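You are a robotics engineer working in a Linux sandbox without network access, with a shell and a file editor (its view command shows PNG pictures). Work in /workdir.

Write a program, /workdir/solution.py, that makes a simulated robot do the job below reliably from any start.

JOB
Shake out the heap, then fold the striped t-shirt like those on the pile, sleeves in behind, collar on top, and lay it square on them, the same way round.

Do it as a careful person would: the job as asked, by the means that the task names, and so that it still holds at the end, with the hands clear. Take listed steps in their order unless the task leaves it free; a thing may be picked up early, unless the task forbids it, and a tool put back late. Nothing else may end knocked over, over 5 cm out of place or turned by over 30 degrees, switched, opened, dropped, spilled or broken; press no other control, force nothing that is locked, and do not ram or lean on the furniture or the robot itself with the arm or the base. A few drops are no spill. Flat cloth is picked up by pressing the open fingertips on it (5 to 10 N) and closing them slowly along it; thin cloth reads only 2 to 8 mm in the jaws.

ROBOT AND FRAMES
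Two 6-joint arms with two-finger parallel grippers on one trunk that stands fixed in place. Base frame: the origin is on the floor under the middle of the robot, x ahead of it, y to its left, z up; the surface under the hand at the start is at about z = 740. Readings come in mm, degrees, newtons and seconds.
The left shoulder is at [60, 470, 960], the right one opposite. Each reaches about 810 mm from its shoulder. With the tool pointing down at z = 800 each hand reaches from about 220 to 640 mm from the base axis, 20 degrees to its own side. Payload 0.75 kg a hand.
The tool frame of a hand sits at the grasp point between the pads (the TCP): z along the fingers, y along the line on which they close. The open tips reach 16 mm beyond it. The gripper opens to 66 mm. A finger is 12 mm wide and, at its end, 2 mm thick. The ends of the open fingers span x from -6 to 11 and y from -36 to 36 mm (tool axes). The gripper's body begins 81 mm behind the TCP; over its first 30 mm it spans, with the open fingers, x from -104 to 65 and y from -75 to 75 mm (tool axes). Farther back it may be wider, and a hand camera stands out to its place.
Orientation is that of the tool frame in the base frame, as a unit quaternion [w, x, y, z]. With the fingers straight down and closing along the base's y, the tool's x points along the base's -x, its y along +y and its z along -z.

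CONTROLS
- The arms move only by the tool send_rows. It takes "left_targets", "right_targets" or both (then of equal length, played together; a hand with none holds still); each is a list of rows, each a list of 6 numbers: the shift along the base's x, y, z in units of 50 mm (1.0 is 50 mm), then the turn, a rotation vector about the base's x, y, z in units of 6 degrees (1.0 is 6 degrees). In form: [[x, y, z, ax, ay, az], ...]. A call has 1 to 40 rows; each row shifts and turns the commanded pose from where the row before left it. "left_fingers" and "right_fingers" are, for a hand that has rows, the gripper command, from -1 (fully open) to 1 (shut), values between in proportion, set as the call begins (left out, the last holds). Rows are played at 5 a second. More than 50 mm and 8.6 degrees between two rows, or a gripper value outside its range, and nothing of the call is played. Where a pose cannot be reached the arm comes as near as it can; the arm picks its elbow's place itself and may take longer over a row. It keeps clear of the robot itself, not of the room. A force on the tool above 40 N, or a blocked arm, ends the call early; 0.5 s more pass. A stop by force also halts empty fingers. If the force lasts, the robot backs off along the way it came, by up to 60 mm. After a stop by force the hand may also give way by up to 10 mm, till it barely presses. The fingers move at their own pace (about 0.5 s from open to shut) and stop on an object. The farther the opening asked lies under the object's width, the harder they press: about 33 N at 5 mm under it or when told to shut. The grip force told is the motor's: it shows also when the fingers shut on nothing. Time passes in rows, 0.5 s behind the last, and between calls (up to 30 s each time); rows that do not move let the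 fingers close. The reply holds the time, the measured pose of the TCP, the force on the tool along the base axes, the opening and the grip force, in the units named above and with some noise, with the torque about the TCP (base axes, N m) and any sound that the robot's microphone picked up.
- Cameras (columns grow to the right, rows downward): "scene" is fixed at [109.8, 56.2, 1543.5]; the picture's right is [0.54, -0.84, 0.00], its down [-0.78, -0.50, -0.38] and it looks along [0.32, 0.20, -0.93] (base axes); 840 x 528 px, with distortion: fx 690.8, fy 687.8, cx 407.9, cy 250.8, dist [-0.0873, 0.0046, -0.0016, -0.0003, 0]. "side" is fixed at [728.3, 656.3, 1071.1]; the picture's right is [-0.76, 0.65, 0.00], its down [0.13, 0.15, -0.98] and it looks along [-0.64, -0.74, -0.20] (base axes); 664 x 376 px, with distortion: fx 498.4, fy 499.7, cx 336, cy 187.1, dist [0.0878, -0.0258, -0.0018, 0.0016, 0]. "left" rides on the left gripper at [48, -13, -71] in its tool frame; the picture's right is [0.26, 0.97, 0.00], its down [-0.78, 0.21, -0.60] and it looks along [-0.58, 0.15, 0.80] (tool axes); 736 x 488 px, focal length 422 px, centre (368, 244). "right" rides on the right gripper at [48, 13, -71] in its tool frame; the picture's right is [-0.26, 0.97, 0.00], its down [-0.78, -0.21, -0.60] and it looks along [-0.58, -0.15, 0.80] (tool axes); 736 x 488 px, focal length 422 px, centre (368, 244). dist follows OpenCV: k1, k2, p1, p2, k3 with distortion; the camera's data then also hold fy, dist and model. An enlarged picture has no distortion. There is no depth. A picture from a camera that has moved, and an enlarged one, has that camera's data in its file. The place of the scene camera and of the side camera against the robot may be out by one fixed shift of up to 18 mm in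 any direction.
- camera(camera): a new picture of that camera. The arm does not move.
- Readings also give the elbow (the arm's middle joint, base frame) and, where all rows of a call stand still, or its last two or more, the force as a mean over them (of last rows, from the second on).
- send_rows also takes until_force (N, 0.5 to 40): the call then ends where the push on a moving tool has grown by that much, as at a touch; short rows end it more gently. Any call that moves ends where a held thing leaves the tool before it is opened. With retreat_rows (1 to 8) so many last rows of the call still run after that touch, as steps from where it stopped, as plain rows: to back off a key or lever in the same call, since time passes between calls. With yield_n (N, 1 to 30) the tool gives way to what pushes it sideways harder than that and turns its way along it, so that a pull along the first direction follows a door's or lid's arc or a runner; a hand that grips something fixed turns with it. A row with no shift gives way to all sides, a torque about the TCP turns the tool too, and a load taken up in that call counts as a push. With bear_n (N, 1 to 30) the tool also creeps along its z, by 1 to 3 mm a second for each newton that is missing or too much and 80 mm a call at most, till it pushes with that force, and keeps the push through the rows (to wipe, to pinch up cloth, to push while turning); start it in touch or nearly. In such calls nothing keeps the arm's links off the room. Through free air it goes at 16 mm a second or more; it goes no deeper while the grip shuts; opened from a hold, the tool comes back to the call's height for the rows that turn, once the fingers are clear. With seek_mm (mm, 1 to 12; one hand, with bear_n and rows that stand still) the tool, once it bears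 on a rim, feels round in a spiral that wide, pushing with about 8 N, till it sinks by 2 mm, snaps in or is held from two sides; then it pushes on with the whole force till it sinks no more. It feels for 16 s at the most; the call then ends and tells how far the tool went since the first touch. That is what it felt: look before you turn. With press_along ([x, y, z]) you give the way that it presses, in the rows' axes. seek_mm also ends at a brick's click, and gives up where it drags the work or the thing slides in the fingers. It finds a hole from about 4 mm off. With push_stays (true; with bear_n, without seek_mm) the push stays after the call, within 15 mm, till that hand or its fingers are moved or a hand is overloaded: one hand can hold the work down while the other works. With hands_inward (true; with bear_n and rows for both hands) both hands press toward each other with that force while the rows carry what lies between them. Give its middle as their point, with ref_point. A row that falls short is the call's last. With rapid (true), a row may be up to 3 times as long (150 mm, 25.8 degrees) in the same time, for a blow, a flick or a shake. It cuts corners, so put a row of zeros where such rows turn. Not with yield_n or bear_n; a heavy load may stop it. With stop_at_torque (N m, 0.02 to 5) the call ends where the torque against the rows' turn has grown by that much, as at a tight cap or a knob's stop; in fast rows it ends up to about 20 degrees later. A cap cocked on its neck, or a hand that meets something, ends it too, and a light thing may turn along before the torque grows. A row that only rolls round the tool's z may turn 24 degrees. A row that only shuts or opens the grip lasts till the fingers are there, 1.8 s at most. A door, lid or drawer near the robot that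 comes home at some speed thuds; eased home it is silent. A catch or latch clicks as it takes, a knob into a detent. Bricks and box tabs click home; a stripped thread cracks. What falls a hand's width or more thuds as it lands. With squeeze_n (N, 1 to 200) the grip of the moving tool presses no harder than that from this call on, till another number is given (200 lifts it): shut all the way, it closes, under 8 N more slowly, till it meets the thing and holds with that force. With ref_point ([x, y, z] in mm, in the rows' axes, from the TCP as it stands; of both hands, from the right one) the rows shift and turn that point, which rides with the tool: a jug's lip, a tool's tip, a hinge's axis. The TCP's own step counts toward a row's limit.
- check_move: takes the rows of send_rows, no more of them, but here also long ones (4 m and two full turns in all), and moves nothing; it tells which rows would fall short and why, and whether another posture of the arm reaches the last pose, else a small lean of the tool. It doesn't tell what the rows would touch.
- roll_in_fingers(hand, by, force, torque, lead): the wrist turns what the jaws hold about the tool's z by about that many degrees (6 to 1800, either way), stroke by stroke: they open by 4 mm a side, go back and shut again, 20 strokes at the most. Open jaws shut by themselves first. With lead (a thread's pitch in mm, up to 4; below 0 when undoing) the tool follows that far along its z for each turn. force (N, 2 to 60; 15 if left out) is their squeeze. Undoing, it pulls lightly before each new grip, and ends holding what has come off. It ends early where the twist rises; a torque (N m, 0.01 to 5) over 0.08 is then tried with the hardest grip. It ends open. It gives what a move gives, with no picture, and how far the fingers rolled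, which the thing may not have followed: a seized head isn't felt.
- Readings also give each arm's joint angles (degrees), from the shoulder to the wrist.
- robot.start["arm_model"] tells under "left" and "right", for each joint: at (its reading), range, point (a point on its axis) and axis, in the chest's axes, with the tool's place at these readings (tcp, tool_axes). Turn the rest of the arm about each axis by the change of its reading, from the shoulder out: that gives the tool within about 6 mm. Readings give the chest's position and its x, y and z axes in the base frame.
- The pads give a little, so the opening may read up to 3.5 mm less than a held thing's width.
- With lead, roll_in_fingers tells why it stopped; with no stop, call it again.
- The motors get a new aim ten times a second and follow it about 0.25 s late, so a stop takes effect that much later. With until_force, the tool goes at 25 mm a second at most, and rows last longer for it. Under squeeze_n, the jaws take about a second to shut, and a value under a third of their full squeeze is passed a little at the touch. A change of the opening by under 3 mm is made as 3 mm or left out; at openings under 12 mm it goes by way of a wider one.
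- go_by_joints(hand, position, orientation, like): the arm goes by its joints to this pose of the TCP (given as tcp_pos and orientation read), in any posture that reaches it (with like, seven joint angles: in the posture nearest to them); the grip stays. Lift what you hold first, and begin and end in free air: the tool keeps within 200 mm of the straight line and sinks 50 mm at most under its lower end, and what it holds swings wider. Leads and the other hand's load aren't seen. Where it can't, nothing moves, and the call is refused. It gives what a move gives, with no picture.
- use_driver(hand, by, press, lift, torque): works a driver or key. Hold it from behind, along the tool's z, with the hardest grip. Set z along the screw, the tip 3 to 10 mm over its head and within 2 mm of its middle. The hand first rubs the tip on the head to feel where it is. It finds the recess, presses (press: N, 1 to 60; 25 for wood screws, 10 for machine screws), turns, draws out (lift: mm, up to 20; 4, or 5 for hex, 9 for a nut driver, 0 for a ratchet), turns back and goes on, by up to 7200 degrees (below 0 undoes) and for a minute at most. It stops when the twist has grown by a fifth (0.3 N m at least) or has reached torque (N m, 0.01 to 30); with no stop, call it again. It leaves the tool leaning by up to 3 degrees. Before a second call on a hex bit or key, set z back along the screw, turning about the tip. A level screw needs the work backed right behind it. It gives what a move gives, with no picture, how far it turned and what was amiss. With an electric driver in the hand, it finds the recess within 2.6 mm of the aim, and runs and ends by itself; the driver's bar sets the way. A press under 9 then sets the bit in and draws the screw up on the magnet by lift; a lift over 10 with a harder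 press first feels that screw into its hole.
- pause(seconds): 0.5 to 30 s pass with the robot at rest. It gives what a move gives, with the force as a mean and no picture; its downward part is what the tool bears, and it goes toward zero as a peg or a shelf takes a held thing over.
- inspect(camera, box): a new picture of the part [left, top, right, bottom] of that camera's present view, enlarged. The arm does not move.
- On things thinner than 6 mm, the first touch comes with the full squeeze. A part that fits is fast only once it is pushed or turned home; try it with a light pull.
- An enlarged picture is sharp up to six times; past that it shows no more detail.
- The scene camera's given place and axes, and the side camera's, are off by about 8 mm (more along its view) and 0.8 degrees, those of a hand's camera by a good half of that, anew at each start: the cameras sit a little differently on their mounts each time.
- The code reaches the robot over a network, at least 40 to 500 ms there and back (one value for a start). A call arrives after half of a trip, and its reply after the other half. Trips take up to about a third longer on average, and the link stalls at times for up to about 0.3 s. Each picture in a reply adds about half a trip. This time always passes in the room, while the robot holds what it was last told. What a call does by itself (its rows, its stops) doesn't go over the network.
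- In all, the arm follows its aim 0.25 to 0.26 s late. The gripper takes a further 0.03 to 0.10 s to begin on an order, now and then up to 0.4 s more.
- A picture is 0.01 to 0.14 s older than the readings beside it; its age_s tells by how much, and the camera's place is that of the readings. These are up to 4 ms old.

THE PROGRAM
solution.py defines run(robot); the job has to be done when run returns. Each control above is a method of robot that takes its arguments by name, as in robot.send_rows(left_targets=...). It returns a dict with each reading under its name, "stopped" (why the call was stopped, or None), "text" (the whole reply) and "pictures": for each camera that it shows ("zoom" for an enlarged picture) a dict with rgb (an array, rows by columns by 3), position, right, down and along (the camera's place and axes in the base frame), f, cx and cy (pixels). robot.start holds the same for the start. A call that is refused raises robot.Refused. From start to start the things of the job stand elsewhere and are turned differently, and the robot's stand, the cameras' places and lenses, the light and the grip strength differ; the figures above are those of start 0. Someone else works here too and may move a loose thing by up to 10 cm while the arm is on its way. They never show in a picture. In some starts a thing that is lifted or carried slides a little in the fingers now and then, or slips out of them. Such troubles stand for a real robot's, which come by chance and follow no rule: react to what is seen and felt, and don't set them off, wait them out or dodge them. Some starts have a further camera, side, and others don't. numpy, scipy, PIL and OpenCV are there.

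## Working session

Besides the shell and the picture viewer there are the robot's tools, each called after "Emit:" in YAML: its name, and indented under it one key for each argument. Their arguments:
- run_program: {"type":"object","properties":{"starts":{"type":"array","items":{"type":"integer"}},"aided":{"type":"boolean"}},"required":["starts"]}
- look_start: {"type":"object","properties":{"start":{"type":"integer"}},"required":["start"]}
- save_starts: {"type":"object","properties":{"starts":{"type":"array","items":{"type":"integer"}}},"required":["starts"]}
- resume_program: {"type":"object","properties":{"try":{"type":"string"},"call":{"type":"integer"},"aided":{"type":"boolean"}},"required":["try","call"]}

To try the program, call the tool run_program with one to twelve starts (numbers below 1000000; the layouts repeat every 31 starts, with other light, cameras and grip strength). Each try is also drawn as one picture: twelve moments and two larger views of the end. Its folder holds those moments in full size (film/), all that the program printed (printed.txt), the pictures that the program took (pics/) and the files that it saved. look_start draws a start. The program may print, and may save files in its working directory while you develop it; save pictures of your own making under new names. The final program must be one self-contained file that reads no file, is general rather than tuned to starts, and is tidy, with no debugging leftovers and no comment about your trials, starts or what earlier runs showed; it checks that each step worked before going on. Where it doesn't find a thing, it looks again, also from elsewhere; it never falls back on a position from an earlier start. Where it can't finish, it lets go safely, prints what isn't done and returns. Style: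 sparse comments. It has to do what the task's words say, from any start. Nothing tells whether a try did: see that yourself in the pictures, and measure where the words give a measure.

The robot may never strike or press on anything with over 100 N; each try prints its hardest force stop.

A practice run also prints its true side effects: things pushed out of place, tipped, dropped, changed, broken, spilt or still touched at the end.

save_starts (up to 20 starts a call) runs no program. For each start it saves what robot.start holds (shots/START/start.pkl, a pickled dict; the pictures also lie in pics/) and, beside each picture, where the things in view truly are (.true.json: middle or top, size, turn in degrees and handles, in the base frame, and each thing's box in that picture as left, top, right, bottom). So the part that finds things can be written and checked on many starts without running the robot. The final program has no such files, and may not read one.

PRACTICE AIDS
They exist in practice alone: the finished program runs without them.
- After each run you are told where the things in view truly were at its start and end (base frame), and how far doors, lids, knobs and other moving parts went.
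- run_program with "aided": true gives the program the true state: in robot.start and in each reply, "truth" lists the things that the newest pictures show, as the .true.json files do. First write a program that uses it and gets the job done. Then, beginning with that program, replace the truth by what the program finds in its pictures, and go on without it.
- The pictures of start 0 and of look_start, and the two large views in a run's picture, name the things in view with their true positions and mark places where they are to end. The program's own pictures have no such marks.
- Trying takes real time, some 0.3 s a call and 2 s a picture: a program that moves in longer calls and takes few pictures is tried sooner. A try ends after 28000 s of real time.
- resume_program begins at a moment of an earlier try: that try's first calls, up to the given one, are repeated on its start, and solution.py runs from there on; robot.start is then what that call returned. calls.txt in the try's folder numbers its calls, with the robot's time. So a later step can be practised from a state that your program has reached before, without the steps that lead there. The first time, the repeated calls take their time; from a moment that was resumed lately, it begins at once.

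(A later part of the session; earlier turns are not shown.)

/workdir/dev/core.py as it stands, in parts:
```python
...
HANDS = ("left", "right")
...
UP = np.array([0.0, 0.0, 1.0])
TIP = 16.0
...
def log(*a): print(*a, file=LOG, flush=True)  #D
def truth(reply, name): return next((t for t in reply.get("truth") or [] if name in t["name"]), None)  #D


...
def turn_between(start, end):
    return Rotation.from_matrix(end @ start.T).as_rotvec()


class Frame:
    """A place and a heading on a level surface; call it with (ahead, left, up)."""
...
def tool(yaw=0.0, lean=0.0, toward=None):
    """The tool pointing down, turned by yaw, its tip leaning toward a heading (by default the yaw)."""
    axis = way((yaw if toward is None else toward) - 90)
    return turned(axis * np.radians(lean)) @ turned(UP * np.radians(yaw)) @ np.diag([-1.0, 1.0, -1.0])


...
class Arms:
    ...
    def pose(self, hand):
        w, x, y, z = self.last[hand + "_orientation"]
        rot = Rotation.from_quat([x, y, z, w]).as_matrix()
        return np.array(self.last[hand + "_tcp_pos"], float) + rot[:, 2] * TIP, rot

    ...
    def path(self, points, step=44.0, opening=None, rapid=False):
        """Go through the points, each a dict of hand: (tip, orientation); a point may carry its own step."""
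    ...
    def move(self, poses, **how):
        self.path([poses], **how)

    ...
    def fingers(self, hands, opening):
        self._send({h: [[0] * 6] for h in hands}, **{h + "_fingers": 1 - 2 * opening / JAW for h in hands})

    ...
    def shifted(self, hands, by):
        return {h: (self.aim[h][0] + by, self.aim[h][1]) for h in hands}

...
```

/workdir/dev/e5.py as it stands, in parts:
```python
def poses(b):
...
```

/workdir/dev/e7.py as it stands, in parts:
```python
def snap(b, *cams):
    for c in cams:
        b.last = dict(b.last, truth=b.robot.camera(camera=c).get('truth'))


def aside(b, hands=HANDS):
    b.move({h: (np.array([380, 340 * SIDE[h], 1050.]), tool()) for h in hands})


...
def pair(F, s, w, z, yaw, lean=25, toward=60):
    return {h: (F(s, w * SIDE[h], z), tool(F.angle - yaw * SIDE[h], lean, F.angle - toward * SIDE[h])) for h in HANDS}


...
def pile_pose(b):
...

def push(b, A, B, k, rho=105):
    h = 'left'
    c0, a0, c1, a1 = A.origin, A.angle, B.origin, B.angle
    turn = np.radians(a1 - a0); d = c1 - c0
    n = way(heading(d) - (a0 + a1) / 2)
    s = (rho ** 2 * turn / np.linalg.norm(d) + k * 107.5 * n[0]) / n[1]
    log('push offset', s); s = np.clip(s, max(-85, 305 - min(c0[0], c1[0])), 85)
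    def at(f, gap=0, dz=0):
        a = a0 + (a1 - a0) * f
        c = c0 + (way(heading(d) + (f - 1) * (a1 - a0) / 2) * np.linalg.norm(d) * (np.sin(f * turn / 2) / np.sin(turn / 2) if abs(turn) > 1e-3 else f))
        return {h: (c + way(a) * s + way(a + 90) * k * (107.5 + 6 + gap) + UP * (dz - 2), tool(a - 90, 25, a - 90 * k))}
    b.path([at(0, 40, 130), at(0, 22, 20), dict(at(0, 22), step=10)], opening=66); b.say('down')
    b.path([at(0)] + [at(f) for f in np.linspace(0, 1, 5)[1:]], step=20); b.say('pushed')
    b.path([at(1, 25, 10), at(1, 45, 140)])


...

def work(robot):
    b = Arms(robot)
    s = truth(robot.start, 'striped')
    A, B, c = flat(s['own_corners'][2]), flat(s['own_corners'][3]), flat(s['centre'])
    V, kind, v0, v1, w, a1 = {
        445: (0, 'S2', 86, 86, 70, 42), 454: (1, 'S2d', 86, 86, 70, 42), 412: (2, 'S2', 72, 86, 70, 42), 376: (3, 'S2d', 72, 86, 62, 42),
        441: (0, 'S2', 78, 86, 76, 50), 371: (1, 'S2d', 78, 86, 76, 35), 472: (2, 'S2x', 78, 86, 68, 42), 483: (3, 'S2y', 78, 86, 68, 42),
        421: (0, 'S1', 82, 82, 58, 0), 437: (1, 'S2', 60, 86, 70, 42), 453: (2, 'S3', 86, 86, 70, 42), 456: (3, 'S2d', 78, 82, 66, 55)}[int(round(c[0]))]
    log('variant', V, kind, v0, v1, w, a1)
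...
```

View /workdir/view/m.jpg

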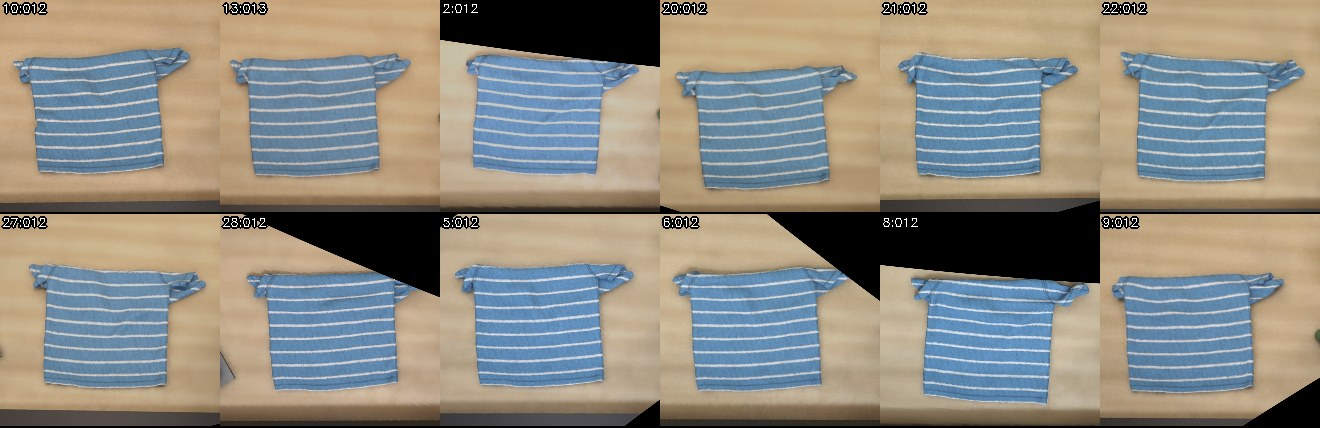

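Emit:
run_program:
  starts: [5,8,9,10,13,20,2,6,21,22,27,28]
  aided: true

```text
start 5: the program ran to its end; ended at 48 s after 21 calls; force stops 0; side effects: kid tee is still touched; picture: runs/012_start5/film.png
truly, at the start (base frame, mm): striped t-shirt middle [445.0, -12.0, 772.0], its own corners (two of the hem, then the upper outer ends) [[366.0, -1.0, 741.0], [439.0, -8.0, 741.0], [474.0, -119.0, 741.0], [406.0, 74.0, 741.0]], the middle of its top edge [522.0, -51.0, 745.0], 20% lying open; folded red t-shirt middle [372.0, 438.0, 801.0], turned -95.0 degrees; yo-yo middle [240.0, -320.0, 755.0], turned 90.0 degrees; folded grey t-shirt middle [375.0, 429.0, 780.0], turned -94.0 degrees; folded yellow t-shirt middle [375.0, 438.0, 759.0], turned -96.0 degrees; t-shirt board middle [375.0, 437.0, 744.0], turned -95.0 degrees; green shorts middle [423.0, -419.0, 768.0], its own corners (two of the hem, then the upper outer ends) [[377.0, -402.0, 741.0], [404.0, -511.0, 741.0], [454.0, -472.0, 743.0], [471.0, -435.0, 741.0]], the middle of its top edge [543.0, -430.0, 756.0], 25% lying open
truly, at the end (base frame, mm): striped t-shirt middle [426.0, 2.0, 745.0], its own corners (two of the hem, then the upper outer ends) [[200.0, 155.0, 742.0], [205.0, -153.0, 751.0], [515.0, -146.0, 748.0], [499.0, 170.0, 747.0]], the middle of its top edge [617.0, -8.0, 744.0], 89% lying open; folded grey t-shirt middle [375.0, 429.0, 780.0], turned -94.0 degrees; folded red t-shirt middle [372.0, 438.0, 801.0], turned -95.0 degrees; folded yellow t-shirt middle [375.0, 438.0, 759.0], turned -96.0 degrees; t-shirt board middle [375.0, 437.0, 744.0], turned -95.0 degrees; yo-yo middle [240.0, -320.0, 755.0], turned 90.0 degrees
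EXC

start 8: the program ran to its end; ended at 64 s after 23 calls; force stops 0; side effects: kid tee is still touched; picture: runs/012_start8/film.png
truly, at the start (base frame, mm): striped t-shirt middle [454.0, 79.0, 772.0], its own corners (two of the hem, then the upper outer ends) [[376.0, 64.0, 741.0], [447.0, 81.0, 741.0], [515.0, -13.0, 741.0], [390.0, 148.0, 741.0]], the middle of its top edge [540.0, 66.0, 745.0], 20% lying open; folded red t-shirt middle [320.0, 440.0, 801.0], turned -88.0 degrees; folded grey t-shirt middle [327.0, 438.0, 780.0], turned -87.0 degrees; yo-yo middle [240.0, -320.0, 755.0], turned 90.0 degrees; folded yellow t-shirt middle [323.0, 440.0, 759.0], turned -89.0 degrees; t-shirt board middle [323.0, 439.0, 744.0], turned -88.0 degrees; green shorts middle [423.0, -419.0, 768.0], its own corners (two of the hem, then the upper outer ends) [[377.0, -402.0, 741.0], [404.0, -511.0, 741.0], [454.0, -472.0, 743.0], [471.0, -435.0, 741.0]], the middle of its top edge [543.0, -430.0, 756.0], 25% lying open; whistle middle [213.0, -441.0, 749.0], turned -98.0 degrees
truly, at the end (base frame, mm): striped t-shirt middle [428.0, 6.0, 745.0], its own corners (two of the hem, then the upper outer ends) [[201.0, 152.0, 744.0], [216.0, -145.0, 742.0], [511.0, -182.0, 741.0], [499.0, 184.0, 752.0]], the middle of its top edge [624.0, 4.0, 742.0], 91% lying open; folded grey t-shirt middle [327.0, 438.0, 780.0], turned -87.0 degrees; folded red t-shirt middle [320.0, 440.0, 801.0], turned -88.0 degrees; folded yellow t-shirt middle [323.0, 440.0, 759.0], turned -89.0 degrees; t-shirt board middle [323.0, 439.0, 744.0], turned -88.0 degrees; yo-yo middle [240.0, -320.0, 755.0], turned 90.0 degrees
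EXC

start 9: the program ran to its end; ended at 66 s after 22 calls; force stops 0; side effects: kid tee is still touched; picture: runs/012_start9/film.png
truly, at the start (base frame, mm): striped t-shirt middle [412.0, 65.0, 772.0], its own corners (two of the hem, then the upper outer ends) [[333.0, 72.0, 741.0], [406.0, 70.0, 741.0], [447.0, -40.0, 741.0], [369.0, 149.0, 741.0]], the middle of its top edge [492.0, 30.0, 745.0], 20% lying open; yo-yo middle [240.0, -320.0, 755.0], turned 90.0 degrees; green shorts middle [423.0, -419.0, 768.0], its own corners (two of the hem, then the upper outer ends) [[378.0, -402.0, 741.0], [404.0, -511.0, 741.0], [454.0, -472.0, 743.0], [471.0, -435.0, 741.0]], the middle of its top edge [543.0, -429.0, 756.0], 25% lying open; folded red t-shirt middle [342.0, 409.0, 801.0], turned -99.0 degrees; folded grey t-shirt middle [345.0, 398.0, 780.0], turned -98.0 degrees; folded yellow t-shirt middle [345.0, 409.0, 759.0], turned -100.0 degrees; whistle middle [213.0, -441.0, 749.0], turned -98.0 degrees; t-shirt board middle [346.0, 408.0, 744.0], turned -99.0 degrees
truly, at the end (base frame, mm): striped t-shirt middle [425.0, -3.0, 745.0], its own corners (two of the hem, then the upper outer ends) [[208.0, 162.0, 743.0], [213.0, -140.0, 742.0], [510.0, -152.0, 747.0], [518.0, 188.0, 746.0]], the middle of its top edge [622.0, -17.0, 742.0], 91% lying open; folded grey t-shirt middle [345.0, 398.0, 780.0], turned -98.0 degrees; folded red t-shirt middle [342.0, 409.0, 801.0], turned -99.0 degrees; folded yellow t-shirt middle [345.0, 409.0, 759.0], turned -100.0 degrees; t-shirt board middle [346.0, 408.0, 744.0], turned -99.0 degrees; yo-yo middle [240.0, -320.0, 755.0], turned 90.0 degrees
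EXC

start 10: the program ran to its end; ended at 49 s after 20 calls; force stops 0; side effects: kid tee is still touched; picture: runs/012_start10/film.png
truly, at the start (base frame, mm): striped t-shirt middle [376.0, 78.0, 772.0], its own corners (two of the hem, then the upper outer ends) [[297.0, 77.0, 741.0], [370.0, 82.0, 741.0], [422.0, -22.0, 741.0], [324.0, 157.0, 741.0]], the middle of its top edge [459.0, 52.0, 745.0], 20% lying open; folded red t-shirt middle [379.0, 439.0, 801.0], turned -78.0 degrees; folded grey t-shirt middle [386.0, 441.0, 780.0], turned -78.0 degrees; folded yellow t-shirt middle [382.0, 440.0, 759.0], turned -79.0 degrees; t-shirt board middle [383.0, 439.0, 744.0], turned -78.0 degrees; yo-yo middle [240.0, -320.0, 755.0], turned 90.0 degrees; green shorts middle [423.0, -419.0, 768.0], its own corners (two of the hem, then the upper outer ends) [[377.0, -402.0, 741.0], [404.0, -511.0, 741.0], [454.0, -472.0, 743.0], [471.0, -435.0, 741.0]], the middle of its top edge [543.0, -430.0, 756.0], 25% lying open
truly, at the end (base frame, mm): striped t-shirt middle [423.0, 9.0, 745.0], its own corners (two of the hem, then the upper outer ends) [[197.0, 154.0, 743.0], [204.0, -146.0, 750.0], [496.0, -174.0, 746.0], [498.0, 203.0, 749.0]], the middle of its top edge [622.0, 9.0, 742.0], 92% lying open; yo-yo middle [240.0, -320.0, 755.0], turned 90.0 degrees; folded grey t-shirt middle [386.0, 441.0, 780.0], turned -78.0 degrees; folded yellow t-shirt middle [382.0, 440.0, 759.0], turned -79.0 degrees; t-shirt board middle [383.0, 439.0, 744.0], turned -78.0 degrees; folded red t-shirt middle [379.0, 439.0, 801.0], turned -78.0 degrees
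EXC

start 13: the program ran to its end; ended at 59 s after 21 calls; force stops 0; side effects: kid tee is still touched; picture: runs/012_start13/film.png
truly, at the start (base frame, mm): striped t-shirt middle [441.0, 90.0, 772.0], its own corners (two of the hem, then the upper outer ends) [[362.0, 100.0, 741.0], [435.0, 95.0, 741.0], [471.0, -16.0, 741.0], [401.0, 176.0, 741.0]], the middle of its top edge [519.0, 52.0, 745.0], 21% lying open; folded red t-shirt middle [357.0, 420.0, 801.0], turned -79.0 degrees; folded grey t-shirt middle [364.0, 421.0, 780.0], turned -78.0 degrees; folded yellow t-shirt middle [360.0, 420.0, 759.0], turned -79.0 degrees; t-shirt board middle [361.0, 419.0, 744.0], turned -79.0 degrees; yo-yo middle [240.0, -320.0, 755.0], turned 90.0 degrees; green shorts middle [423.0, -419.0, 768.0], its own corners (two of the hem, then the upper outer ends) [[378.0, -402.0, 741.0], [404.0, -511.0, 741.0], [454.0, -472.0, 743.0], [471.0, -435.0, 741.0]], the middle of its top edge [543.0, -429.0, 756.0], 25% lying open; whistle middle [213.0, -441.0, 749.0], turned -98.0 degrees
truly, at the end (base frame, mm): striped t-shirt middle [430.0, 12.0, 745.0], its own corners (two of the hem, then the upper outer ends) [[204.0, 169.0, 742.0], [212.0, -139.0, 750.0], [509.0, -153.0, 747.0], [503.0, 169.0, 746.0]], the middle of its top edge [627.0, 14.0, 742.0], 89% lying open; folded grey t-shirt middle [364.0, 421.0, 780.0], turned -78.0 degrees; folded red t-shirt middle [357.0, 420.0, 801.0], turned -79.0 degrees; folded yellow t-shirt middle [360.0, 420.0, 759.0], turned -79.0 degrees; t-shirt board middle [361.0, 419.0, 744.0], turned -79.0 degrees; yo-yo middle [240.0, -320.0, 755.0], turned 90.0 degrees
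EXC

start 20: the program ran to its end; ended at 81 s after 29 calls; force stops 0; side effects: none; picture: runs/012_start20/film.png
truly, at the start (base frame, mm): striped t-shirt middle [371.0, 9.0, 772.0], its own corners (two of the hem, then the upper outer ends) [[292.0, 14.0, 741.0], [365.0, 13.0, 741.0], [408.0, -95.0, 741.0], [326.0, 92.0, 741.0]], the middle of its top edge [452.0, -24.0, 745.0], 20% lying open; yo-yo middle [240.0, -320.0, 755.0], turned 90.0 degrees; folded red t-shirt middle [396.0, 425.0, 801.0], turned -99.0 degrees; green shorts middle [423.0, -419.0, 768.0], its own corners (two of the hem, then the upper outer ends) [[377.0, -402.0, 741.0], [404.0, -511.0, 741.0], [454.0, -472.0, 743.0], [471.0, -435.0, 741.0]], the middle of its top edge [543.0, -430.0, 756.0], 25% lying open; folded grey t-shirt middle [399.0, 414.0, 780.0], turned -99.0 degrees; folded yellow t-shirt middle [399.0, 425.0, 759.0], turned -100.0 degrees; whistle middle [213.0, -441.0, 749.0], turned -98.0 degrees; t-shirt board middle [399.0, 424.0, 744.0], turned -99.0 degrees
truly, at the end (base frame, mm): striped t-shirt middle [430.0, -36.0, 749.0], its own corners (two of the hem, then the upper outer ends) [[216.0, 0.0, 742.0], [215.0, -156.0, 742.0], [507.0, -149.0, 748.0], [513.0, 15.0, 747.0]], the middle of its top edge [624.0, -8.0, 753.0], 66% lying open; yo-yo middle [240.0, -320.0, 755.0], turned 90.0 degrees; green shorts middle [423.0, -419.0, 768.0], its own corners (two of the hem, then the upper outer ends) [[377.0, -402.0, 741.0], [404.0, -511.0, 741.0], [454.0, -472.0, 743.0], [471.0, -435.0, 741.0]], the middle of its top edge [543.0, -430.0, 756.0], 25% lying open; whistle middle [213.0, -441.0, 749.0], turned -98.0 degrees
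EXC

start 2: the program ran to its end; ended at 56 s after 22 calls; force stops 0; side effects: none; picture: runs/012_start2/film.png
truly, at the start (base frame, mm): striped t-shirt middle [472.0, 54.0, 772.0], its own corners (two of the hem, then the upper outer ends) [[396.0, 77.0, 741.0], [467.0, 59.0, 741.0], [485.0, -56.0, 741.0], [447.0, 145.0, 741.0]], the middle of its top edge [543.0, 4.0, 745.0], 20% lying open; yo-yo middle [240.0, -320.0, 755.0], turned 90.0 degrees; folded red t-shirt middle [311.0, 448.0, 801.0], turned -84.0 degrees; folded grey t-shirt middle [318.0, 449.0, 780.0], turned -83.0 degrees; folded yellow t-shirt middle [314.0, 448.0, 759.0], turned -85.0 degrees; t-shirt board middle [315.0, 447.0, 744.0], turned -84.0 degrees
truly, at the end (base frame, mm): striped t-shirt middle [425.0, -1.0, 745.0], its own corners (two of the hem, then the upper outer ends) [[206.0, 159.0, 743.0], [196.0, -142.0, 750.0], [506.0, -158.0, 748.0], [500.0, 162.0, 741.0]], the middle of its top edge [619.0, -7.0, 742.0], 90% lying open; folded grey t-shirt middle [318.0, 449.0, 780.0], turned -83.0 degrees; folded red t-shirt middle [311.0, 448.0, 801.0], turned -84.0 degrees; folded yellow t-shirt middle [314.0, 448.0, 759.0], turned -85.0 degrees; t-shirt board middle [315.0, 447.0, 744.0], turned -84.0 degrees; yo-yo middle [240.0, -320.0, 755.0], turned 90.0 degrees
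EXC

start 6: the program ran to its end; ended at 51 s after 20 calls; force stops 0; side effects: kid tee is still touched; picture: runs/012_start6/film.png
truly, at the start (base frame, mm): striped t-shirt middle [483.0, -6.0, 772.0], its own corners (two of the hem, then the upper outer ends) [[404.0, -3.0, 741.0], [477.0, -2.0, 741.0], [522.0, -109.0, 741.0], [436.0, 76.0, 741.0]], the middle of its top edge [564.0, -37.0, 745.0], 21% lying open; folded red t-shirt middle [387.0, 466.0, 801.0], turned -73.0 degrees; folded grey t-shirt middle [393.0, 464.0, 780.0], turned -72.0 degrees; folded yellow t-shirt middle [390.0, 467.0, 759.0], turned -74.0 degrees; t-shirt board middle [391.0, 466.0, 744.0], turned -73.0 degrees; green shorts middle [423.0, -419.0, 768.0], its own corners (two of the hem, then the upper outer ends) [[377.0, -402.0, 741.0], [404.0, -511.0, 741.0], [454.0, -472.0, 743.0], [471.0, -435.0, 741.0]], the middle of its top edge [543.0, -430.0, 756.0], 25% lying open; whistle middle [213.0, -441.0, 749.0], turned -98.0 degrees
truly, at the end (base frame, mm): striped t-shirt middle [424.0, -8.0, 745.0], its own corners (two of the hem, then the upper outer ends) [[193.0, 138.0, 742.0], [212.0, -169.0, 742.0], [492.0, -173.0, 745.0], [491.0, 175.0, 752.0]], the middle of its top edge [621.0, -8.0, 742.0], 89% lying open; yo-yo middle [240.0, -320.0, 755.0], turned 90.0 degrees; folded grey t-shirt middle [393.0, 464.0, 780.0], turned -72.0 degrees; folded yellow t-shirt middle [390.0, 467.0, 759.0], turned -74.0 degrees; t-shirt board middle [391.0, 466.0, 744.0], turned -73.0 degrees; folded red t-shirt middle [387.0, 466.0, 801.0], turned -73.0 degrees
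EXC

start 21: the program ran to its end; ended at 50 s after 21 calls; force stops 0; side effects: kid tee is still touched; picture: runs/012_start21/film.png
truly, at the start (base frame, mm): striped t-shirt middle [421.0, -4.0, 772.0], its own corners (two of the hem, then the upper outer ends) [[343.0, -18.0, 741.0], [414.0, -2.0, 741.0], [481.0, -97.0, 741.0], [358.0, 66.0, 741.0]], the middle of its top edge [507.0, -17.0, 745.0], 21% lying open; yo-yo middle [240.0, -320.0, 755.0], turned 90.0 degrees; folded red t-shirt middle [380.0, 468.0, 801.0], turned -120.0 degrees; folded grey t-shirt middle [379.0, 466.0, 780.0], turned -120.0 degrees; green shorts middle [423.0, -419.0, 768.0], its own corners (two of the hem, then the upper outer ends) [[377.0, -402.0, 741.0], [404.0, -511.0, 741.0], [454.0, -472.0, 743.0], [471.0, -435.0, 741.0]], the middle of its top edge [543.0, -430.0, 756.0], 25% lying open; folded yellow t-shirt middle [382.0, 467.0, 759.0], turned -121.0 degrees; t-shirt board middle [382.0, 465.0, 744.0], turned -120.0 degrees; whistle middle [213.0, -441.0, 749.0], turned -98.0 degrees
truly, at the end (base frame, mm): striped t-shirt middle [429.0, -7.0, 746.0], its own corners (two of the hem, then the upper outer ends) [[206.0, 140.0, 742.0], [206.0, -153.0, 752.0], [512.0, -160.0, 747.0], [509.0, 176.0, 748.0]], the middle of its top edge [626.0, -20.0, 742.0], 87% lying open; yo-yo middle [240.0, -320.0, 755.0], turned 90.0 degrees; folded grey t-shirt middle [379.0, 466.0, 780.0], turned -120.0 degrees; folded yellow t-shirt middle [382.0, 467.0, 759.0], turned -121.0 degrees; t-shirt board middle [382.0, 465.0, 744.0], turned -120.0 degrees; folded red t-shirt middle [380.0, 468.0, 801.0], turned -120.0 degrees
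EXC

start 22: the program ran to its end; ended at 106 s after 39 calls; force stops 1, the hardest at 40 N; side effects: none; picture: runs/012_start22/film.png
truly, at the start (base frame, mm): striped t-shirt middle [437.0, 51.0, 772.0], its own corners (two of the hem, then the upper outer ends) [[361.0, 74.0, 741.0], [432.0, 56.0, 741.0], [449.0, -59.0, 741.0], [412.0, 142.0, 741.0]], the middle of its top edge [508.0, 0.0, 745.0], 21% lying open; yo-yo middle [240.0, -320.0, 755.0], turned 90.0 degrees; folded red t-shirt middle [334.0, 426.0, 801.0], turned -64.0 degrees; folded grey t-shirt middle [339.0, 419.0, 780.0], turned -63.0 degrees; folded yellow t-shirt middle [336.0, 427.0, 759.0], turned -65.0 degrees; green shorts middle [423.0, -419.0, 768.0], its own corners (two of the hem, then the upper outer ends) [[377.0, -402.0, 741.0], [404.0, -511.0, 741.0], [454.0, -472.0, 743.0], [471.0, -435.0, 741.0]], the middle of its top edge [543.0, -430.0, 756.0], 25% lying open; t-shirt board middle [337.0, 427.0, 744.0], turned -64.0 degrees; whistle middle [213.0, -441.0, 749.0], turned -98.0 degrees
truly, at the end (base frame, mm): striped t-shirt middle [431.0, 0.0, 751.0], its own corners (two of the hem, then the upper outer ends) [[222.0, -34.0, 741.0], [225.0, -4.0, 748.0], [536.0, -71.0, 747.0], [520.0, 33.0, 744.0]], the middle of its top edge [619.0, 1.0, 742.0], 45% lying open; folded yellow t-shirt middle [342.0, 414.0, 759.0], turned -65.0 degrees; t-shirt board middle [344.0, 411.0, 744.0], turned -64.0 degrees; folded grey t-shirt middle [345.0, 406.0, 780.0], turned -64.0 degrees; folded red t-shirt middle [340.0, 412.0, 801.0], turned -64.0 degrees; green shorts middle [423.0, -419.0, 768.0], its own corners (two of the hem, then the upper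 outer ends) [[377.0, -402.0, 741.0], [404.0, -511.0, 741.0], [454.0, -472.0, 743.0], [471.0, -435.0, 741.0]], the middle of its top edge [543.0, -430.0, 756.0], 25% lying open; yo-yo middle [240.0, -320.0, 755.0], turned 90.0 degrees; whistle middle [213.0, -441.0, 749.0], turned -98.0 degrees
EXC

start 27: the program ran to its end; ended at 74 s after 29 calls; force stops 0; side effects: none; picture: runs/012_start27/film.png
truly, at the start (base frame, mm): striped t-shirt middle [453.0, 12.0, 772.0], its own corners (two of the hem, then the upper outer ends) [[374.0, 21.0, 741.0], [447.0, 16.0, 741.0], [484.0, -94.0, 741.0], [412.0, 97.0, 741.0]], the middle of its top edge [531.0, -25.0, 745.0], 20% lying open; yo-yo middle [240.0, -320.0, 755.0], turned 90.0 degrees; folded red t-shirt middle [395.0, 439.0, 801.0], turned -65.0 degrees; folded grey t-shirt middle [400.0, 432.0, 780.0], turned -65.0 degrees; green shorts middle [423.0, -419.0, 768.0], its own corners (two of the hem, then the upper outer ends) [[377.0, -402.0, 741.0], [404.0, -511.0, 741.0], [454.0, -472.0, 743.0], [471.0, -435.0, 741.0]], the middle of its top edge [543.0, -430.0, 756.0], 25% lying open; folded yellow t-shirt middle [397.0, 440.0, 759.0], turned -66.0 degrees; t-shirt board middle [398.0, 440.0, 744.0], turned -66.0 degrees; whistle middle [213.0, -441.0, 749.0], turned -98.0 degrees
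truly, at the end (base frame, mm): striped t-shirt middle [480.0, 4.0, 751.0], its own corners (two of the hem, then the upper outer ends) [[476.0, 155.0, 742.0], [475.0, -147.0, 747.0], [494.0, -157.0, 757.0], [501.0, 203.0, 748.0]], the middle of its top edge [591.0, -6.0, 743.0], 47% lying open; folded grey t-shirt middle [400.0, 432.0, 780.0], turned -65.0 degrees; folded red t-shirt middle [395.0, 439.0, 801.0], turned -65.0 degrees; folded yellow t-shirt middle [397.0, 440.0, 759.0], turned -66.0 degrees; t-shirt board middle [398.0, 440.0, 744.0], turned -66.0 degrees; yo-yo middle [240.0, -320.0, 755.0], turned 90.0 degrees
EXC

start 28: the program ran to its end; ended at 55 s after 20 calls; force stops 0; side effects: kid tee is still touched; picture: runs/012_start28/film.png
truly, at the start (base frame, mm): striped t-shirt middle [456.0, -15.0, 772.0], its own corners (two of the hem, then the upper outer ends) [[377.0, -16.0, 741.0], [450.0, -11.0, 741.0], [501.0, -115.0, 741.0], [405.0, 65.0, 741.0]], the middle of its top edge [539.0, -41.0, 745.0], 21% lying open; yo-yo middle [240.0, -320.0, 755.0], turned 90.0 degrees; folded red t-shirt middle [333.0, 418.0, 801.0], turned -61.0 degrees; green shorts middle [423.0, -419.0, 768.0], its own corners (two of the hem, then the upper outer ends) [[378.0, -402.0, 741.0], [404.0, -511.0, 741.0], [454.0, -472.0, 743.0], [471.0, -435.0, 741.0]], the middle of its top edge [543.0, -429.0, 756.0], 25% lying open; folded grey t-shirt middle [338.0, 412.0, 780.0], turned -60.0 degrees; folded yellow t-shirt middle [335.0, 419.0, 759.0], turned -62.0 degrees; whistle middle [213.0, -441.0, 749.0], turned -98.0 degrees; t-shirt board middle [336.0, 419.0, 744.0], turned -61.0 degrees
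truly, at the end (base frame, mm): striped t-shirt middle [430.0, -10.0, 745.0], its own corners (two of the hem, then the upper outer ends) [[205.0, 152.0, 742.0], [209.0, -159.0, 746.0], [538.0, -223.0, 748.0], [517.0, 190.0, 752.0]], the middle of its top edge [628.0, -21.0, 742.0], 92% lying open; folded grey t-shirt middle [338.0, 412.0, 780.0], turned -60.0 degrees; folded red t-shirt middle [333.0, 418.0, 801.0], turned -61.0 degrees; folded yellow t-shirt middle [335.0, 419.0, 759.0], turned -62.0 degrees; t-shirt board middle [336.0, 419.0, 744.0], turned -61.0 degrees; yo-yo middle [240.0, -320.0, 755.0], turned 90.0 degrees
EXC
```

```bash
cd /workdir; for s in 5 8 9 10 13 20 2 6 21 22 27 28; do echo "== $s"; grep -A1 '^!!' runs/012_start$s/log.txt | cut -c1-330; done; PER=2 python3 dev/show.py 012 230 scene,side "slice(1,4)"
```

```text
== 5
!! t=47.5 real=627 l:[576.  85. 751.] e[-2.  6. 18.] F[-4.  4.  5.] w35.1 r:[236.  79. 771.] e[-2. -8. 38.] F[ -3. -22.   7.] w35.1
    ["right hand out of reach, approached as far as the arm can: row 14 (row 14: the arm would meet the robot's body; short by 16.0 mm and 0.0 degrees)"]
== 8
!! t=64.0 real=809 l:[579.  96. 749.] e[-4.  6. 16.] F[-15.  15.   7.] w30.6 r:[241.  83. 764.] e[-2. -6. 31.] F[ -4. -16.   4.] w34.9
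    ["right hand out of reach, approached as far as the arm can: row 14 (row 14: the arm would meet the robot's body; short by 11.0 mm and 0.0 degrees)"]
== 9
!! t=66.0 real=853 l:[581.  78. 747.] e[-6.  6. 14.] F[-14.  13.   5.] w34.9 r:[246.  75. 765.] e[-1. -6. 32.] F[ -4. -24.   6.] w35.1
    ["right hand out of reach, approached as far as the arm can: row 14 (row 14: the arm would meet the robot's body; short by 11.0 mm and 0.0 degrees)"]
== 10
!! t=49.0 real=686 l:[578. 100. 745.] e[-2.  5. 12.] F[-14.  12.   8.] w34.5 r:[241.  71. 755.] e[ 1. -6. 22.] F[-3. -8.  3.] w34.9
    ["right hand out of reach, approached as far as the arm can: row 15 (row 15: the arm would meet the robot's body; short by 8.0 mm and 0.0 degrees)"]
== 13
!! t=58.7 real=845 l:[582. 107. 748.] e[-4.  7. 15.] F[-15.  13.   6.] w32.2 r:[247.  87. 769.] e[ 1. -6. 36.] F[ -2. -12.   4.] w35.4
    ["right hand out of reach, approached as far as the arm can: row 14 (row 14: the arm would meet the robot's body; short by 17.0 mm and 0.0 degrees)"]
== 20
!! t=80.5 real=1005 l:[242. -82. 761.] e[-1.  7. 28.] F[-4. 19.  5.] w34.0 r:[ 581. -102.  751.] e[-2. -6. 18.] F[-12. -11.   5.] w34.4
    ["left hand out of reach, approached as far as the arm can: row 14 (row 14: the arm would meet the robot's body; short by 9.0 mm and 0.0 degrees)"]
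== 2
!! t=55.7 real=792 l:[578.  86. 750.] e[-3.  5. 17.] F[-12.  12.   5.] w34.6 r:[241.  78. 768.] e[-1. -7. 35.] F[ -4. -20.   7.] w34.8
    ["right hand out of reach, approached as far as the arm can: row 14 (row 14: the arm would meet the robot's body; short by 13.0 mm and 0.0 degrees)"]
== 6
!! t=50.6 real=688 l:[579.  79. 746.] e[ 2. -1. 13.] F[-5.  6. 11.] w24.4 r:[238.  60. 741.] e[ 1. -3.  8.] F[4. 9. 7.] w32.6
    ["right hand out of reach, approached as far as the arm can: row 16 (row 16: the arm would meet the robot's body; short by 3.0 mm and 0.0 degrees)"]
== 21
!! t=49.6 real=646 l:[584.  67. 746.] e[-4.  4. 13.] F[-13.  10.   7.] w33.8 r:[250.  71. 758.] e[ 2. -4. 25.] F[ -4. -17.   8.] w35.4
    ["right hand out of reach, approached as far as the arm can: row 15 (row 15: the arm would meet the robot's body; short by 7.0 mm and 0.0 degrees)"]
== 22
!! t=106.1 real=1190 l:[339. 529. 745.] e[-46. 190.   7.] F[-0. -4.  1.] w66.0 r:[ 380. -338. 1047.] e[-0.  2. -3.] F[ 2. -0.  2.] w21.8
    ['stopped in row 6 (left hand): the force on the tool passed its limit at 40 N (the readings are from after the stop); the commanded pose is now the measured one']
== 27
!! t=74.2 real=911 l:[550. 101. 811.] e[-16.  21.  78.] F[-15.  14.   2.] w34.5 r:[400.  86. 799.] e[-2. -4. 66.] F[ -9. -20.   2.] w33.6
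    ['left hand out of reach, approached as far as the arm can: row 12 (row 12: the arm would meet the other arm; short by 22.0 mm and 2.0 degrees)']
== 28
!! t=54.7 real=729 l:[588.  69. 748.] e[-1.  4. 15.] F[-13.  11.  10.] w32.4 r:[249.  70. 750.] e[ 0. -3. 17.] F[-1. -4.  5.] w35.1
    ["right hand out of reach, approached as far as the arm can: row 15 (row 15: the arm would meet the robot's body; short by 5.0 mm and 0.0 degrees)"]
```

View /workdir/view/m.jpg

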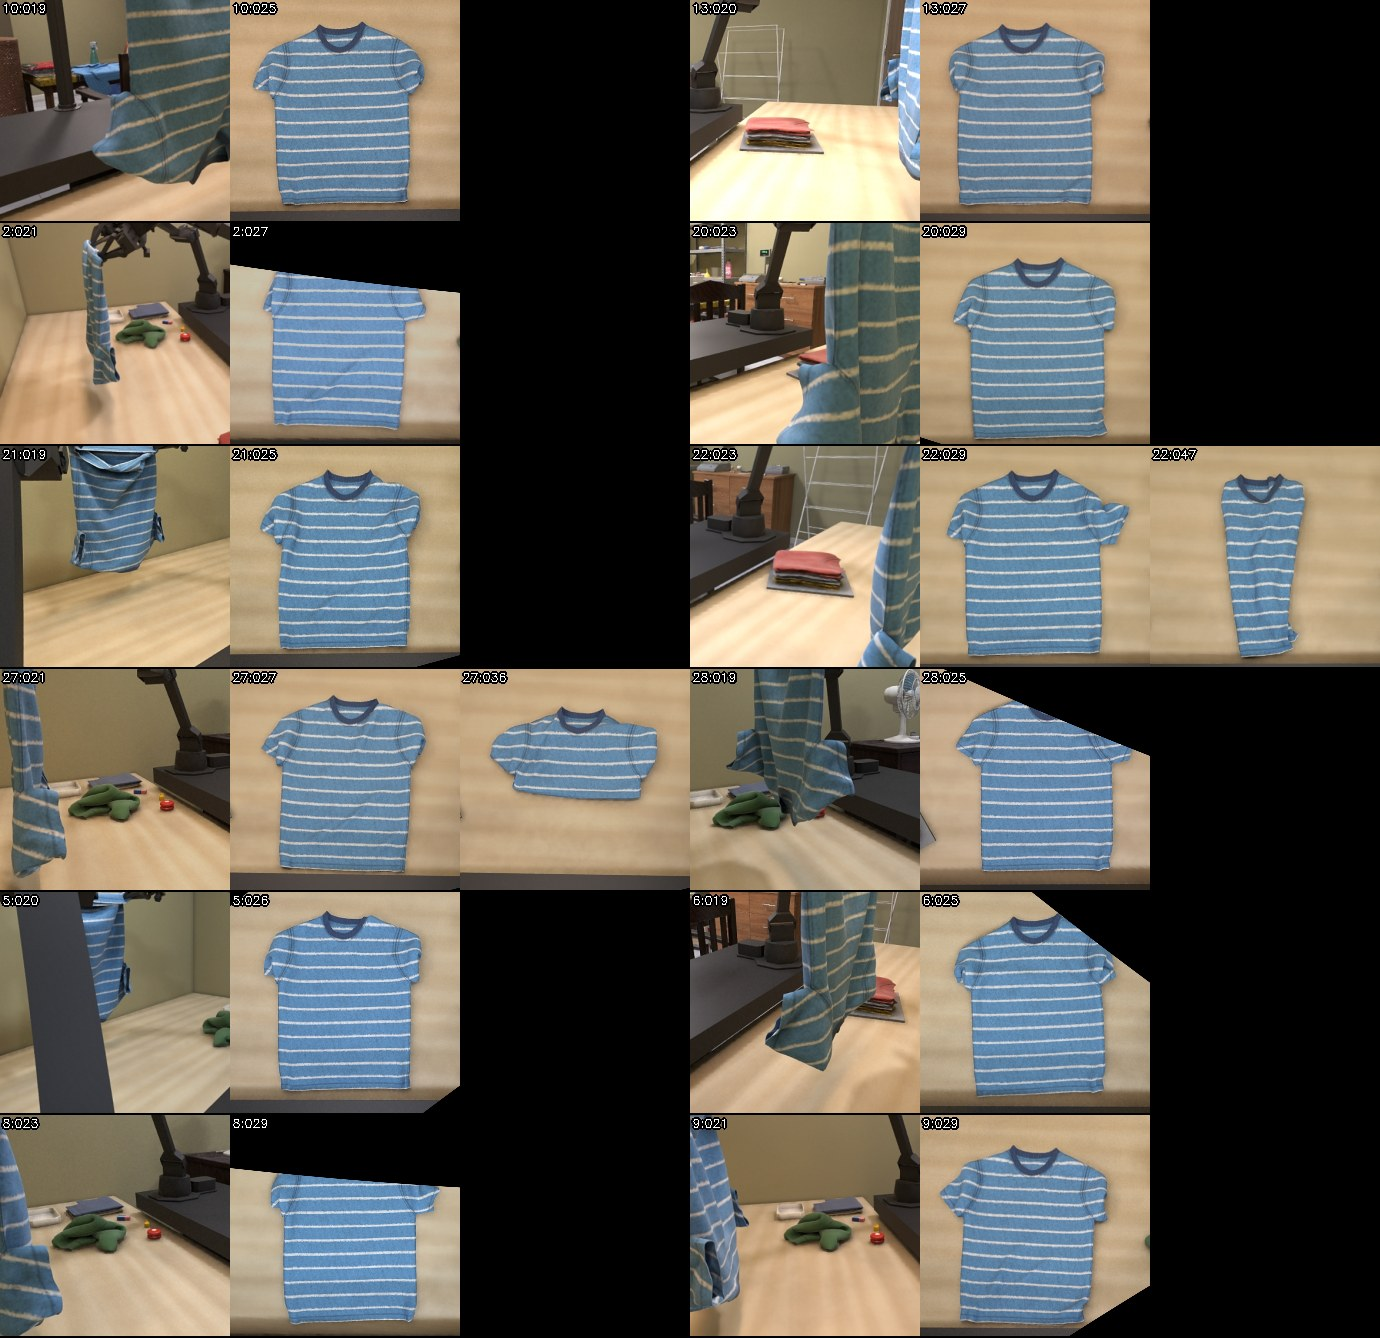

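```bash
cd /workdir; grep -v '^    hem' runs/012_start22/log.txt | tail -32 | head -20 | cut -c1-200; for s in 15 21 27 28 6; do echo == $s; grep -v '^    hem' runs/009_start$s/log.txt | cut -c1-130 | head -12; done; cp runs/012_start22/film/11* view/a.png
```

```text
grips {'left': (-10.135611059224304, 32), 'right': (-0.13561105922430391, 0)}
press t=65.8 real=891 l:[590.  88. 748.] e[ 2.  1. 15.] F[-12.  11.  14.] w33.2 r:[247.  60. 741.] e[-0. -1.  8.] F[ 2.  6. 10.] w34.1
shut t=71.5 real=961 l:[591.  86. 747.] e[ 3. -0. 14.] F[-10.   9.  12.] w3.7 r:[247.  60. 741.] e[-0. -0.  8.] F[ -2. -10.   8.] w3.1
under t=76.2 real=1019 l:[586.  78. 759.] e[-1. -1.  1.] F[ 3. -2.  3.] w3.5 r:[248.  49. 761.] e[ 1. -4.  3.] F[3. 6. 3.] w3.1
grips {'left': (-0.13561105922430391, 0), 'right': (9.864388940775696, 32)}
press t=85.5 real=1062 l:[246. -57. 748.] e[-1.  2. 15.] F[-4. 13. 14.] w34.1 r:[587. -88. 748.] e[ 1. -3. 15.] F[-11. -10.  15.] w34.1
shut t=87.3 real=1083 l:[246. -59. 747.] e[-0.  0. 14.] F[-2.  6. 12.] w2.2 r:[589. -87. 748.] e[ 2. -1. 15.] F[-4. -4. 12.] w2.9
under t=91.9 real=1144 l:[247. -48. 761.] e[-0.  4.  3.] F[-1.  2.  3.] w2.2 r:[582. -77. 757.] e[-5.  0. -1.] F[5. 4. 1.] w2.9
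strip t=97.2 real=1177 l:[ 380.  338. 1041.] e[ 0. -2. -9.] F[ 1. -1. -6.] w22.0 r:[ 381. -336. 1047.] e[ 1.  4. -3.] F[12.  6.  4.] w21.8
frame (636,1 @-0.1)
pile [334.0, 426.0, 801.0] 26.0
push offset 49.854875225256244
down t=104.2 real=1187 l:[317. 572. 746.] e[-2.  2.  8.] F[-1.  2.  8.] w66.0 r:[ 380. -338. 1047.] e[-0.  2. -3.] F[7. 3. 1.] w21.8
!! t=106.1 real=1190 l:[339. 529. 745.] e[-46. 190.   7.] F[-0. -4.  1.] w66.0 r:[ 380. -338. 1047.] e[-0.  2. -3.] F[ 2. -0.  2.] w21.8
    ['stopped in row 6 (left hand): the force on the tool passed its limit at 40 N (the readings are from after the stop); the commanded pose is now the measured one']
Traceback (most recent call last):
  File "solution.py", line 267, in run
    work(robot)
    ~~~~^^^^^^^
  File "solution.py", line 330, in work
== 15
board [391.0, 564.0, 744.0] -107.0
yellow [391.0, 565.0, 759.0] -108.0
grey [390.0, 557.0, 780.0] -106.0
red t [388.0, 566.0, 801.0] -107.0
goal [350. 394. 740.] 0
push -95.05945187053405 offset -19.268643247478227
down t=9.8 real=12 l:[410. 700. 746.] e[-2.  0.  8.] F[-2.  2. 10.] w65.8 g0 r:[ 302. -469. 1126.] e[2. 1. 6.] F[ 2.  1. -4.] w66.
pushed t=14.0 real=18 l:[334. 509. 745.] e[3. 1. 7.] F[ 8.  6. 10.] w66.0 g0 r:[ 301. -469. 1126.] e[1. 1. 6.] F[ 4.  0. -2.] w66.
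board [381.0, 404.0, 744.0] -86.0
yellow [380.0, 413.0, 759.0] -88.0
grey [384.0, 410.0, 780.0] -87.0
red t [377.0, 412.0, 801.0] -87.0
== 21
board [382.0, 465.0, 744.0] -120.0
yellow [382.0, 467.0, 759.0] -121.0
grey [379.0, 466.0, 780.0] -120.0
red t [380.0, 468.0, 801.0] -120.0
goal [350. 295. 740.] 0
push -85.66034829453534 offset -85.86756459317375
down t=10.8 real=11 l:[373. 624. 745.] e[-3. -0.  7.] F[-0.  0.  9.] w65.8 g0 r:[ 303. -470. 1122.] e[3. 0. 2.] F[ 4.  2. -3.] w65
!! t=14.8 real=17 l:[285. 465. 745.] e[20. 56.  7.] F[-6. -4.  3.] w65.9 g0 r:[ 304. -470. 1123.] e[4. 0. 3.] F[-4.  2. -3.] w65.9
    ['stopped in row 17 (left hand): the force on the tool passed its limit at 40 N (the readings are from after the stop); the co
pushed t=14.8 real=17 l:[285. 465. 745.] e[0. 0. 0.] F[-6. -4.  3.] w65.9 g0 r:[ 304. -470. 1123.] e[4. 0. 3.] F[-4.  2. -3.] w65.
    ['stopped in row 17 (left hand): the force on the tool passed its limit at 40 N (the readings are from after the stop); the co
red t [361.0, 350.0, 801.0] -87.0
== 27
board [398.0, 440.0, 744.0] -66.0
yellow [397.0, 440.0, 759.0] -66.0
grey [400.0, 432.0, 780.0] -65.0
red t [395.0, 439.0, 801.0] -65.0
goal [350. 270. 740.] 0
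push -117.76718254247568 offset 83.39842213791854
down t=9.0 real=9 l:[417. 597. 744.] e[-2. -1.  6.] F[-4. -0.  8.] w65.8 g0 r:[ 303. -467. 1123.] e[3. 3. 3.] F[ 2.  1. -5.] w66.1
pushed t=13.2 real=15 l:[434. 386. 744.] e[1. 3. 6.] F[1. 0. 4.] w66.1 g0 r:[ 302. -467. 1124.] e[2. 3. 4.] F[ 2.  2. -3.] w66.1 g
== 28
board [336.0, 419.0, 744.0] -61.0
yellow [335.0, 419.0, 759.0] -62.0
grey [338.0, 412.0, 780.0] -60.0
red t [333.0, 418.0, 801.0] -61.0
goal [350. 249. 740.] 0
push -99.79214775562778 offset 95.63874517847061
down t=9.1 real=10 l:[343. 577. 745.] e[-2. -1.  7.] F[-1. -1.  7.] w66.1 g0 r:[ 304. -469. 1122.] e[4. 1. 2.] F[ 3.  0. -4.] w66.
pushed t=13.3 real=15 l:[432. 366. 745.] e[-3.  3.  7.] F[-10.   3.  10.] w66.1 g0 r:[ 303. -470. 1122.] e[3. 0. 2.] F[ 4.  1. -3.
== 6
board [391.0, 466.0, 744.0] -73.0
yellow [390.0, 467.0, 759.0] -74.0
grey [393.0, 464.0, 780.0] -72.0
red t [387.0, 466.0, 801.0] -73.0
goal [350. 296. 740.] 0
push -112.05945187053405 offset 61.8696167408516
down t=8.9 real=10 l:[411. 614. 745.] e[1. 1. 7.] F[3. 3. 5.] w66.0 g0 r:[ 302. -470. 1121.] e[2. 0. 1.] F[ 3.  0. -3.] w66.0 g0
pushed t=13.1 real=15 l:[413. 413. 745.] e[1. 4. 7.] F[3. 0. 4.] w66.0 g0 r:[ 302. -470. 1122.] e[ 2. -0.  2.] F[ 4.  1. -1.] w66.
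```

View /workdir/view/a.png

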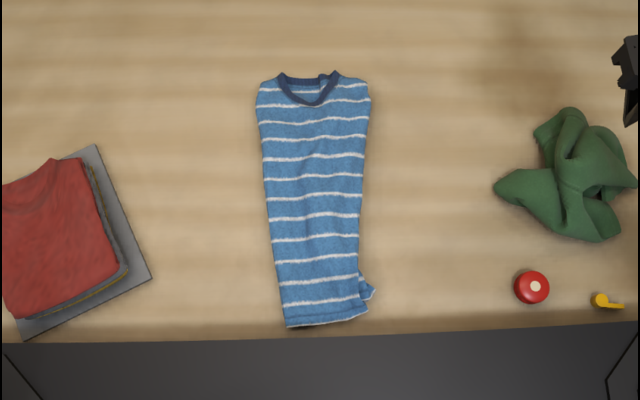

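```bash
cd /workdir; python3 - <<'E'
s=open('dev/e7.py').read()
head=s[:s.index('def work(robot):')]
head=head.replace("def push(b, A, B, k, rho=105):","def push(b, A, B, k, rho=105, lean=25, z=-2, step=20):").replace("UP * (dz - 2), tool(a - 90, 25, a - 90 * k)","UP * (dz + z), tool(a - 90, lean, a - 90 * k)").replace("[1:]], step=20)","[1:]], step=step)").replace("max(-85, 305 - min(c0[0], c1[0]))","max(-85, 280 - min(c0[0], c1[0]))")
open('dev/e8.py','w').write(head+'''
def probe(b, poses):
    kw = {}
    for h, (p, R) in poses.items():
        p0, R0 = b.aim[h]
        kw[h + '_targets'] = [[*((p - R[:, 2] * TIP - p0 + R0[:, 2] * TIP) / 50), *(np.degrees(turn_between(R0, R)) / 6)]]
    t = b.robot.check_move(**kw)['text']
    import re
    m = re.search(r'short by ([0-9.]+) mm', t)
    why = 'B' if "robot's body" in t else 'A' if 'other arm' in t else 'R'
    return (why + m.group(1).split('.')[0]) if m else '.', t


def work(robot):
    b = Arms(robot)
    s = truth(robot.start, 'striped'); cx = int(round(s['centre'][0]))
    aside(b)
    if cx == 445:
        b.move({'right': (np.array([300, 60, 900.]), tool()), 'left': (np.array([400, 500, 1050.]), tool())})
        for yaw in (0, 30, 45, 60, 90, -30):
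            for lean in (-15, 0, 10, 20, 30):
                log('near', yaw, lean, *[probe(b, {'right': (np.array([x, 70, 733.]), tool(yaw, lean))})[0] for x in (200, 215, 230, 245, 260, 275, 290)])
        log(probe(b, {'right': (np.array([200, 70, 733.]), tool(0, 20))})[1])
        aside(b); O = Frame([0, 0], 0, 0)
        b.move(pair(O, 450, 130, 950, 45, 30, 45))
        for yaw in (0, 20, 45, 60, 90):
            for lean in (15, 30):
                log('pair', yaw, lean, *[probe(b, pair(O, 480, w, 900, yaw, lean, yaw))[0] for w in (40, 50, 60, 70, 80, 90)], '|', *[probe(b, pair(O, 480, w, 900, yaw, lean, 70))[0] for w in (40, 50, 60, 70, 80, 90)])
        aside(b)
    O = Frame([0, 0], 0, 0)
    for x, w, z, yaw, lean in [(420, 150, 880, 90, 70), (280, 110, 830, 90, 60), (580, 140, 830, 45, 60), (590, 120, 760, 10, 32), (590, 120, 760, 45, 30), (260, 150, 760, 0, 0), (300, 170, 760, 90, 30)]:
        P = pair(O, x, w, z, yaw, lean, yaw)
        try:
            b.path([{h: (p + UP * (930 - z), R) for h, (p, R) in P.items()}, P], opening=66); snap(b, 'scene')
            b.fingers(HANDS, 0); snap(b, 'scene', 'left', 'right')
            log('CAL', x, w, z, yaw, lean, *[round(float(v), 2) for h in HANDS for v in [*b.pose(h)[0], *b.pose(h)[1].ravel()]])
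            b.move(b.shifted(HANDS, UP * (930 - z)))
        except Trouble as e:
            log(e); b.move(b.shifted(HANDS, UP * 100))
    aside(b)
    home = pile_pose(b)
    V = [(25, -2, 20), (10, -2, 20), (25, 4, 20), (10, 3, 10)]
    k0 = cx % 4
    for i in range(4):
        lean, z, step = V[(i + k0) % 4]
        for goal, k in ((Frame([335, home.origin[1] - 130], 0), 1), (home, -1)):
            A = pile_pose(b); log('PUSH', lean, z, step, A, goal)
            try:
                push(b, A, goal, k, 105, lean, z, step)
            except Trouble as e:
                b.move(b.shifted(['left'], UP * 150))
                p0 = np.array([300, 700, 1050.]); b.move({'left': (p0, tool())}); b.aim['left'] = (b.pose('left')[0] + [0, 0, 2], b.pose('left')[1])
    pile_pose(b)
''')
E
cat dev/core.py dev/e8.py > solution.py; python3 dev/fake.py 21| awk '$4<8 || /calls|EXC/'; tail -5 /tmp/log.txt | cut -c1-200
```

```text
EXC
21 calls 29 t 54
  File "/workdir/solution.py", line 128, in _between
    count = max(1, int(np.ceil(count - 1e-6)))
                   ~~~^^^^^^^^^^^^^^^^^^^^^^^
ValueError: cannot convert float NaN to integer
/workdir/solution.py:248: RuntimeWarning: invalid value encountered in scalar divide
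  s = (rho ** 2 * turn / np.linalg.norm(d) + k * 107.5 * n[0]) / n[1]
```

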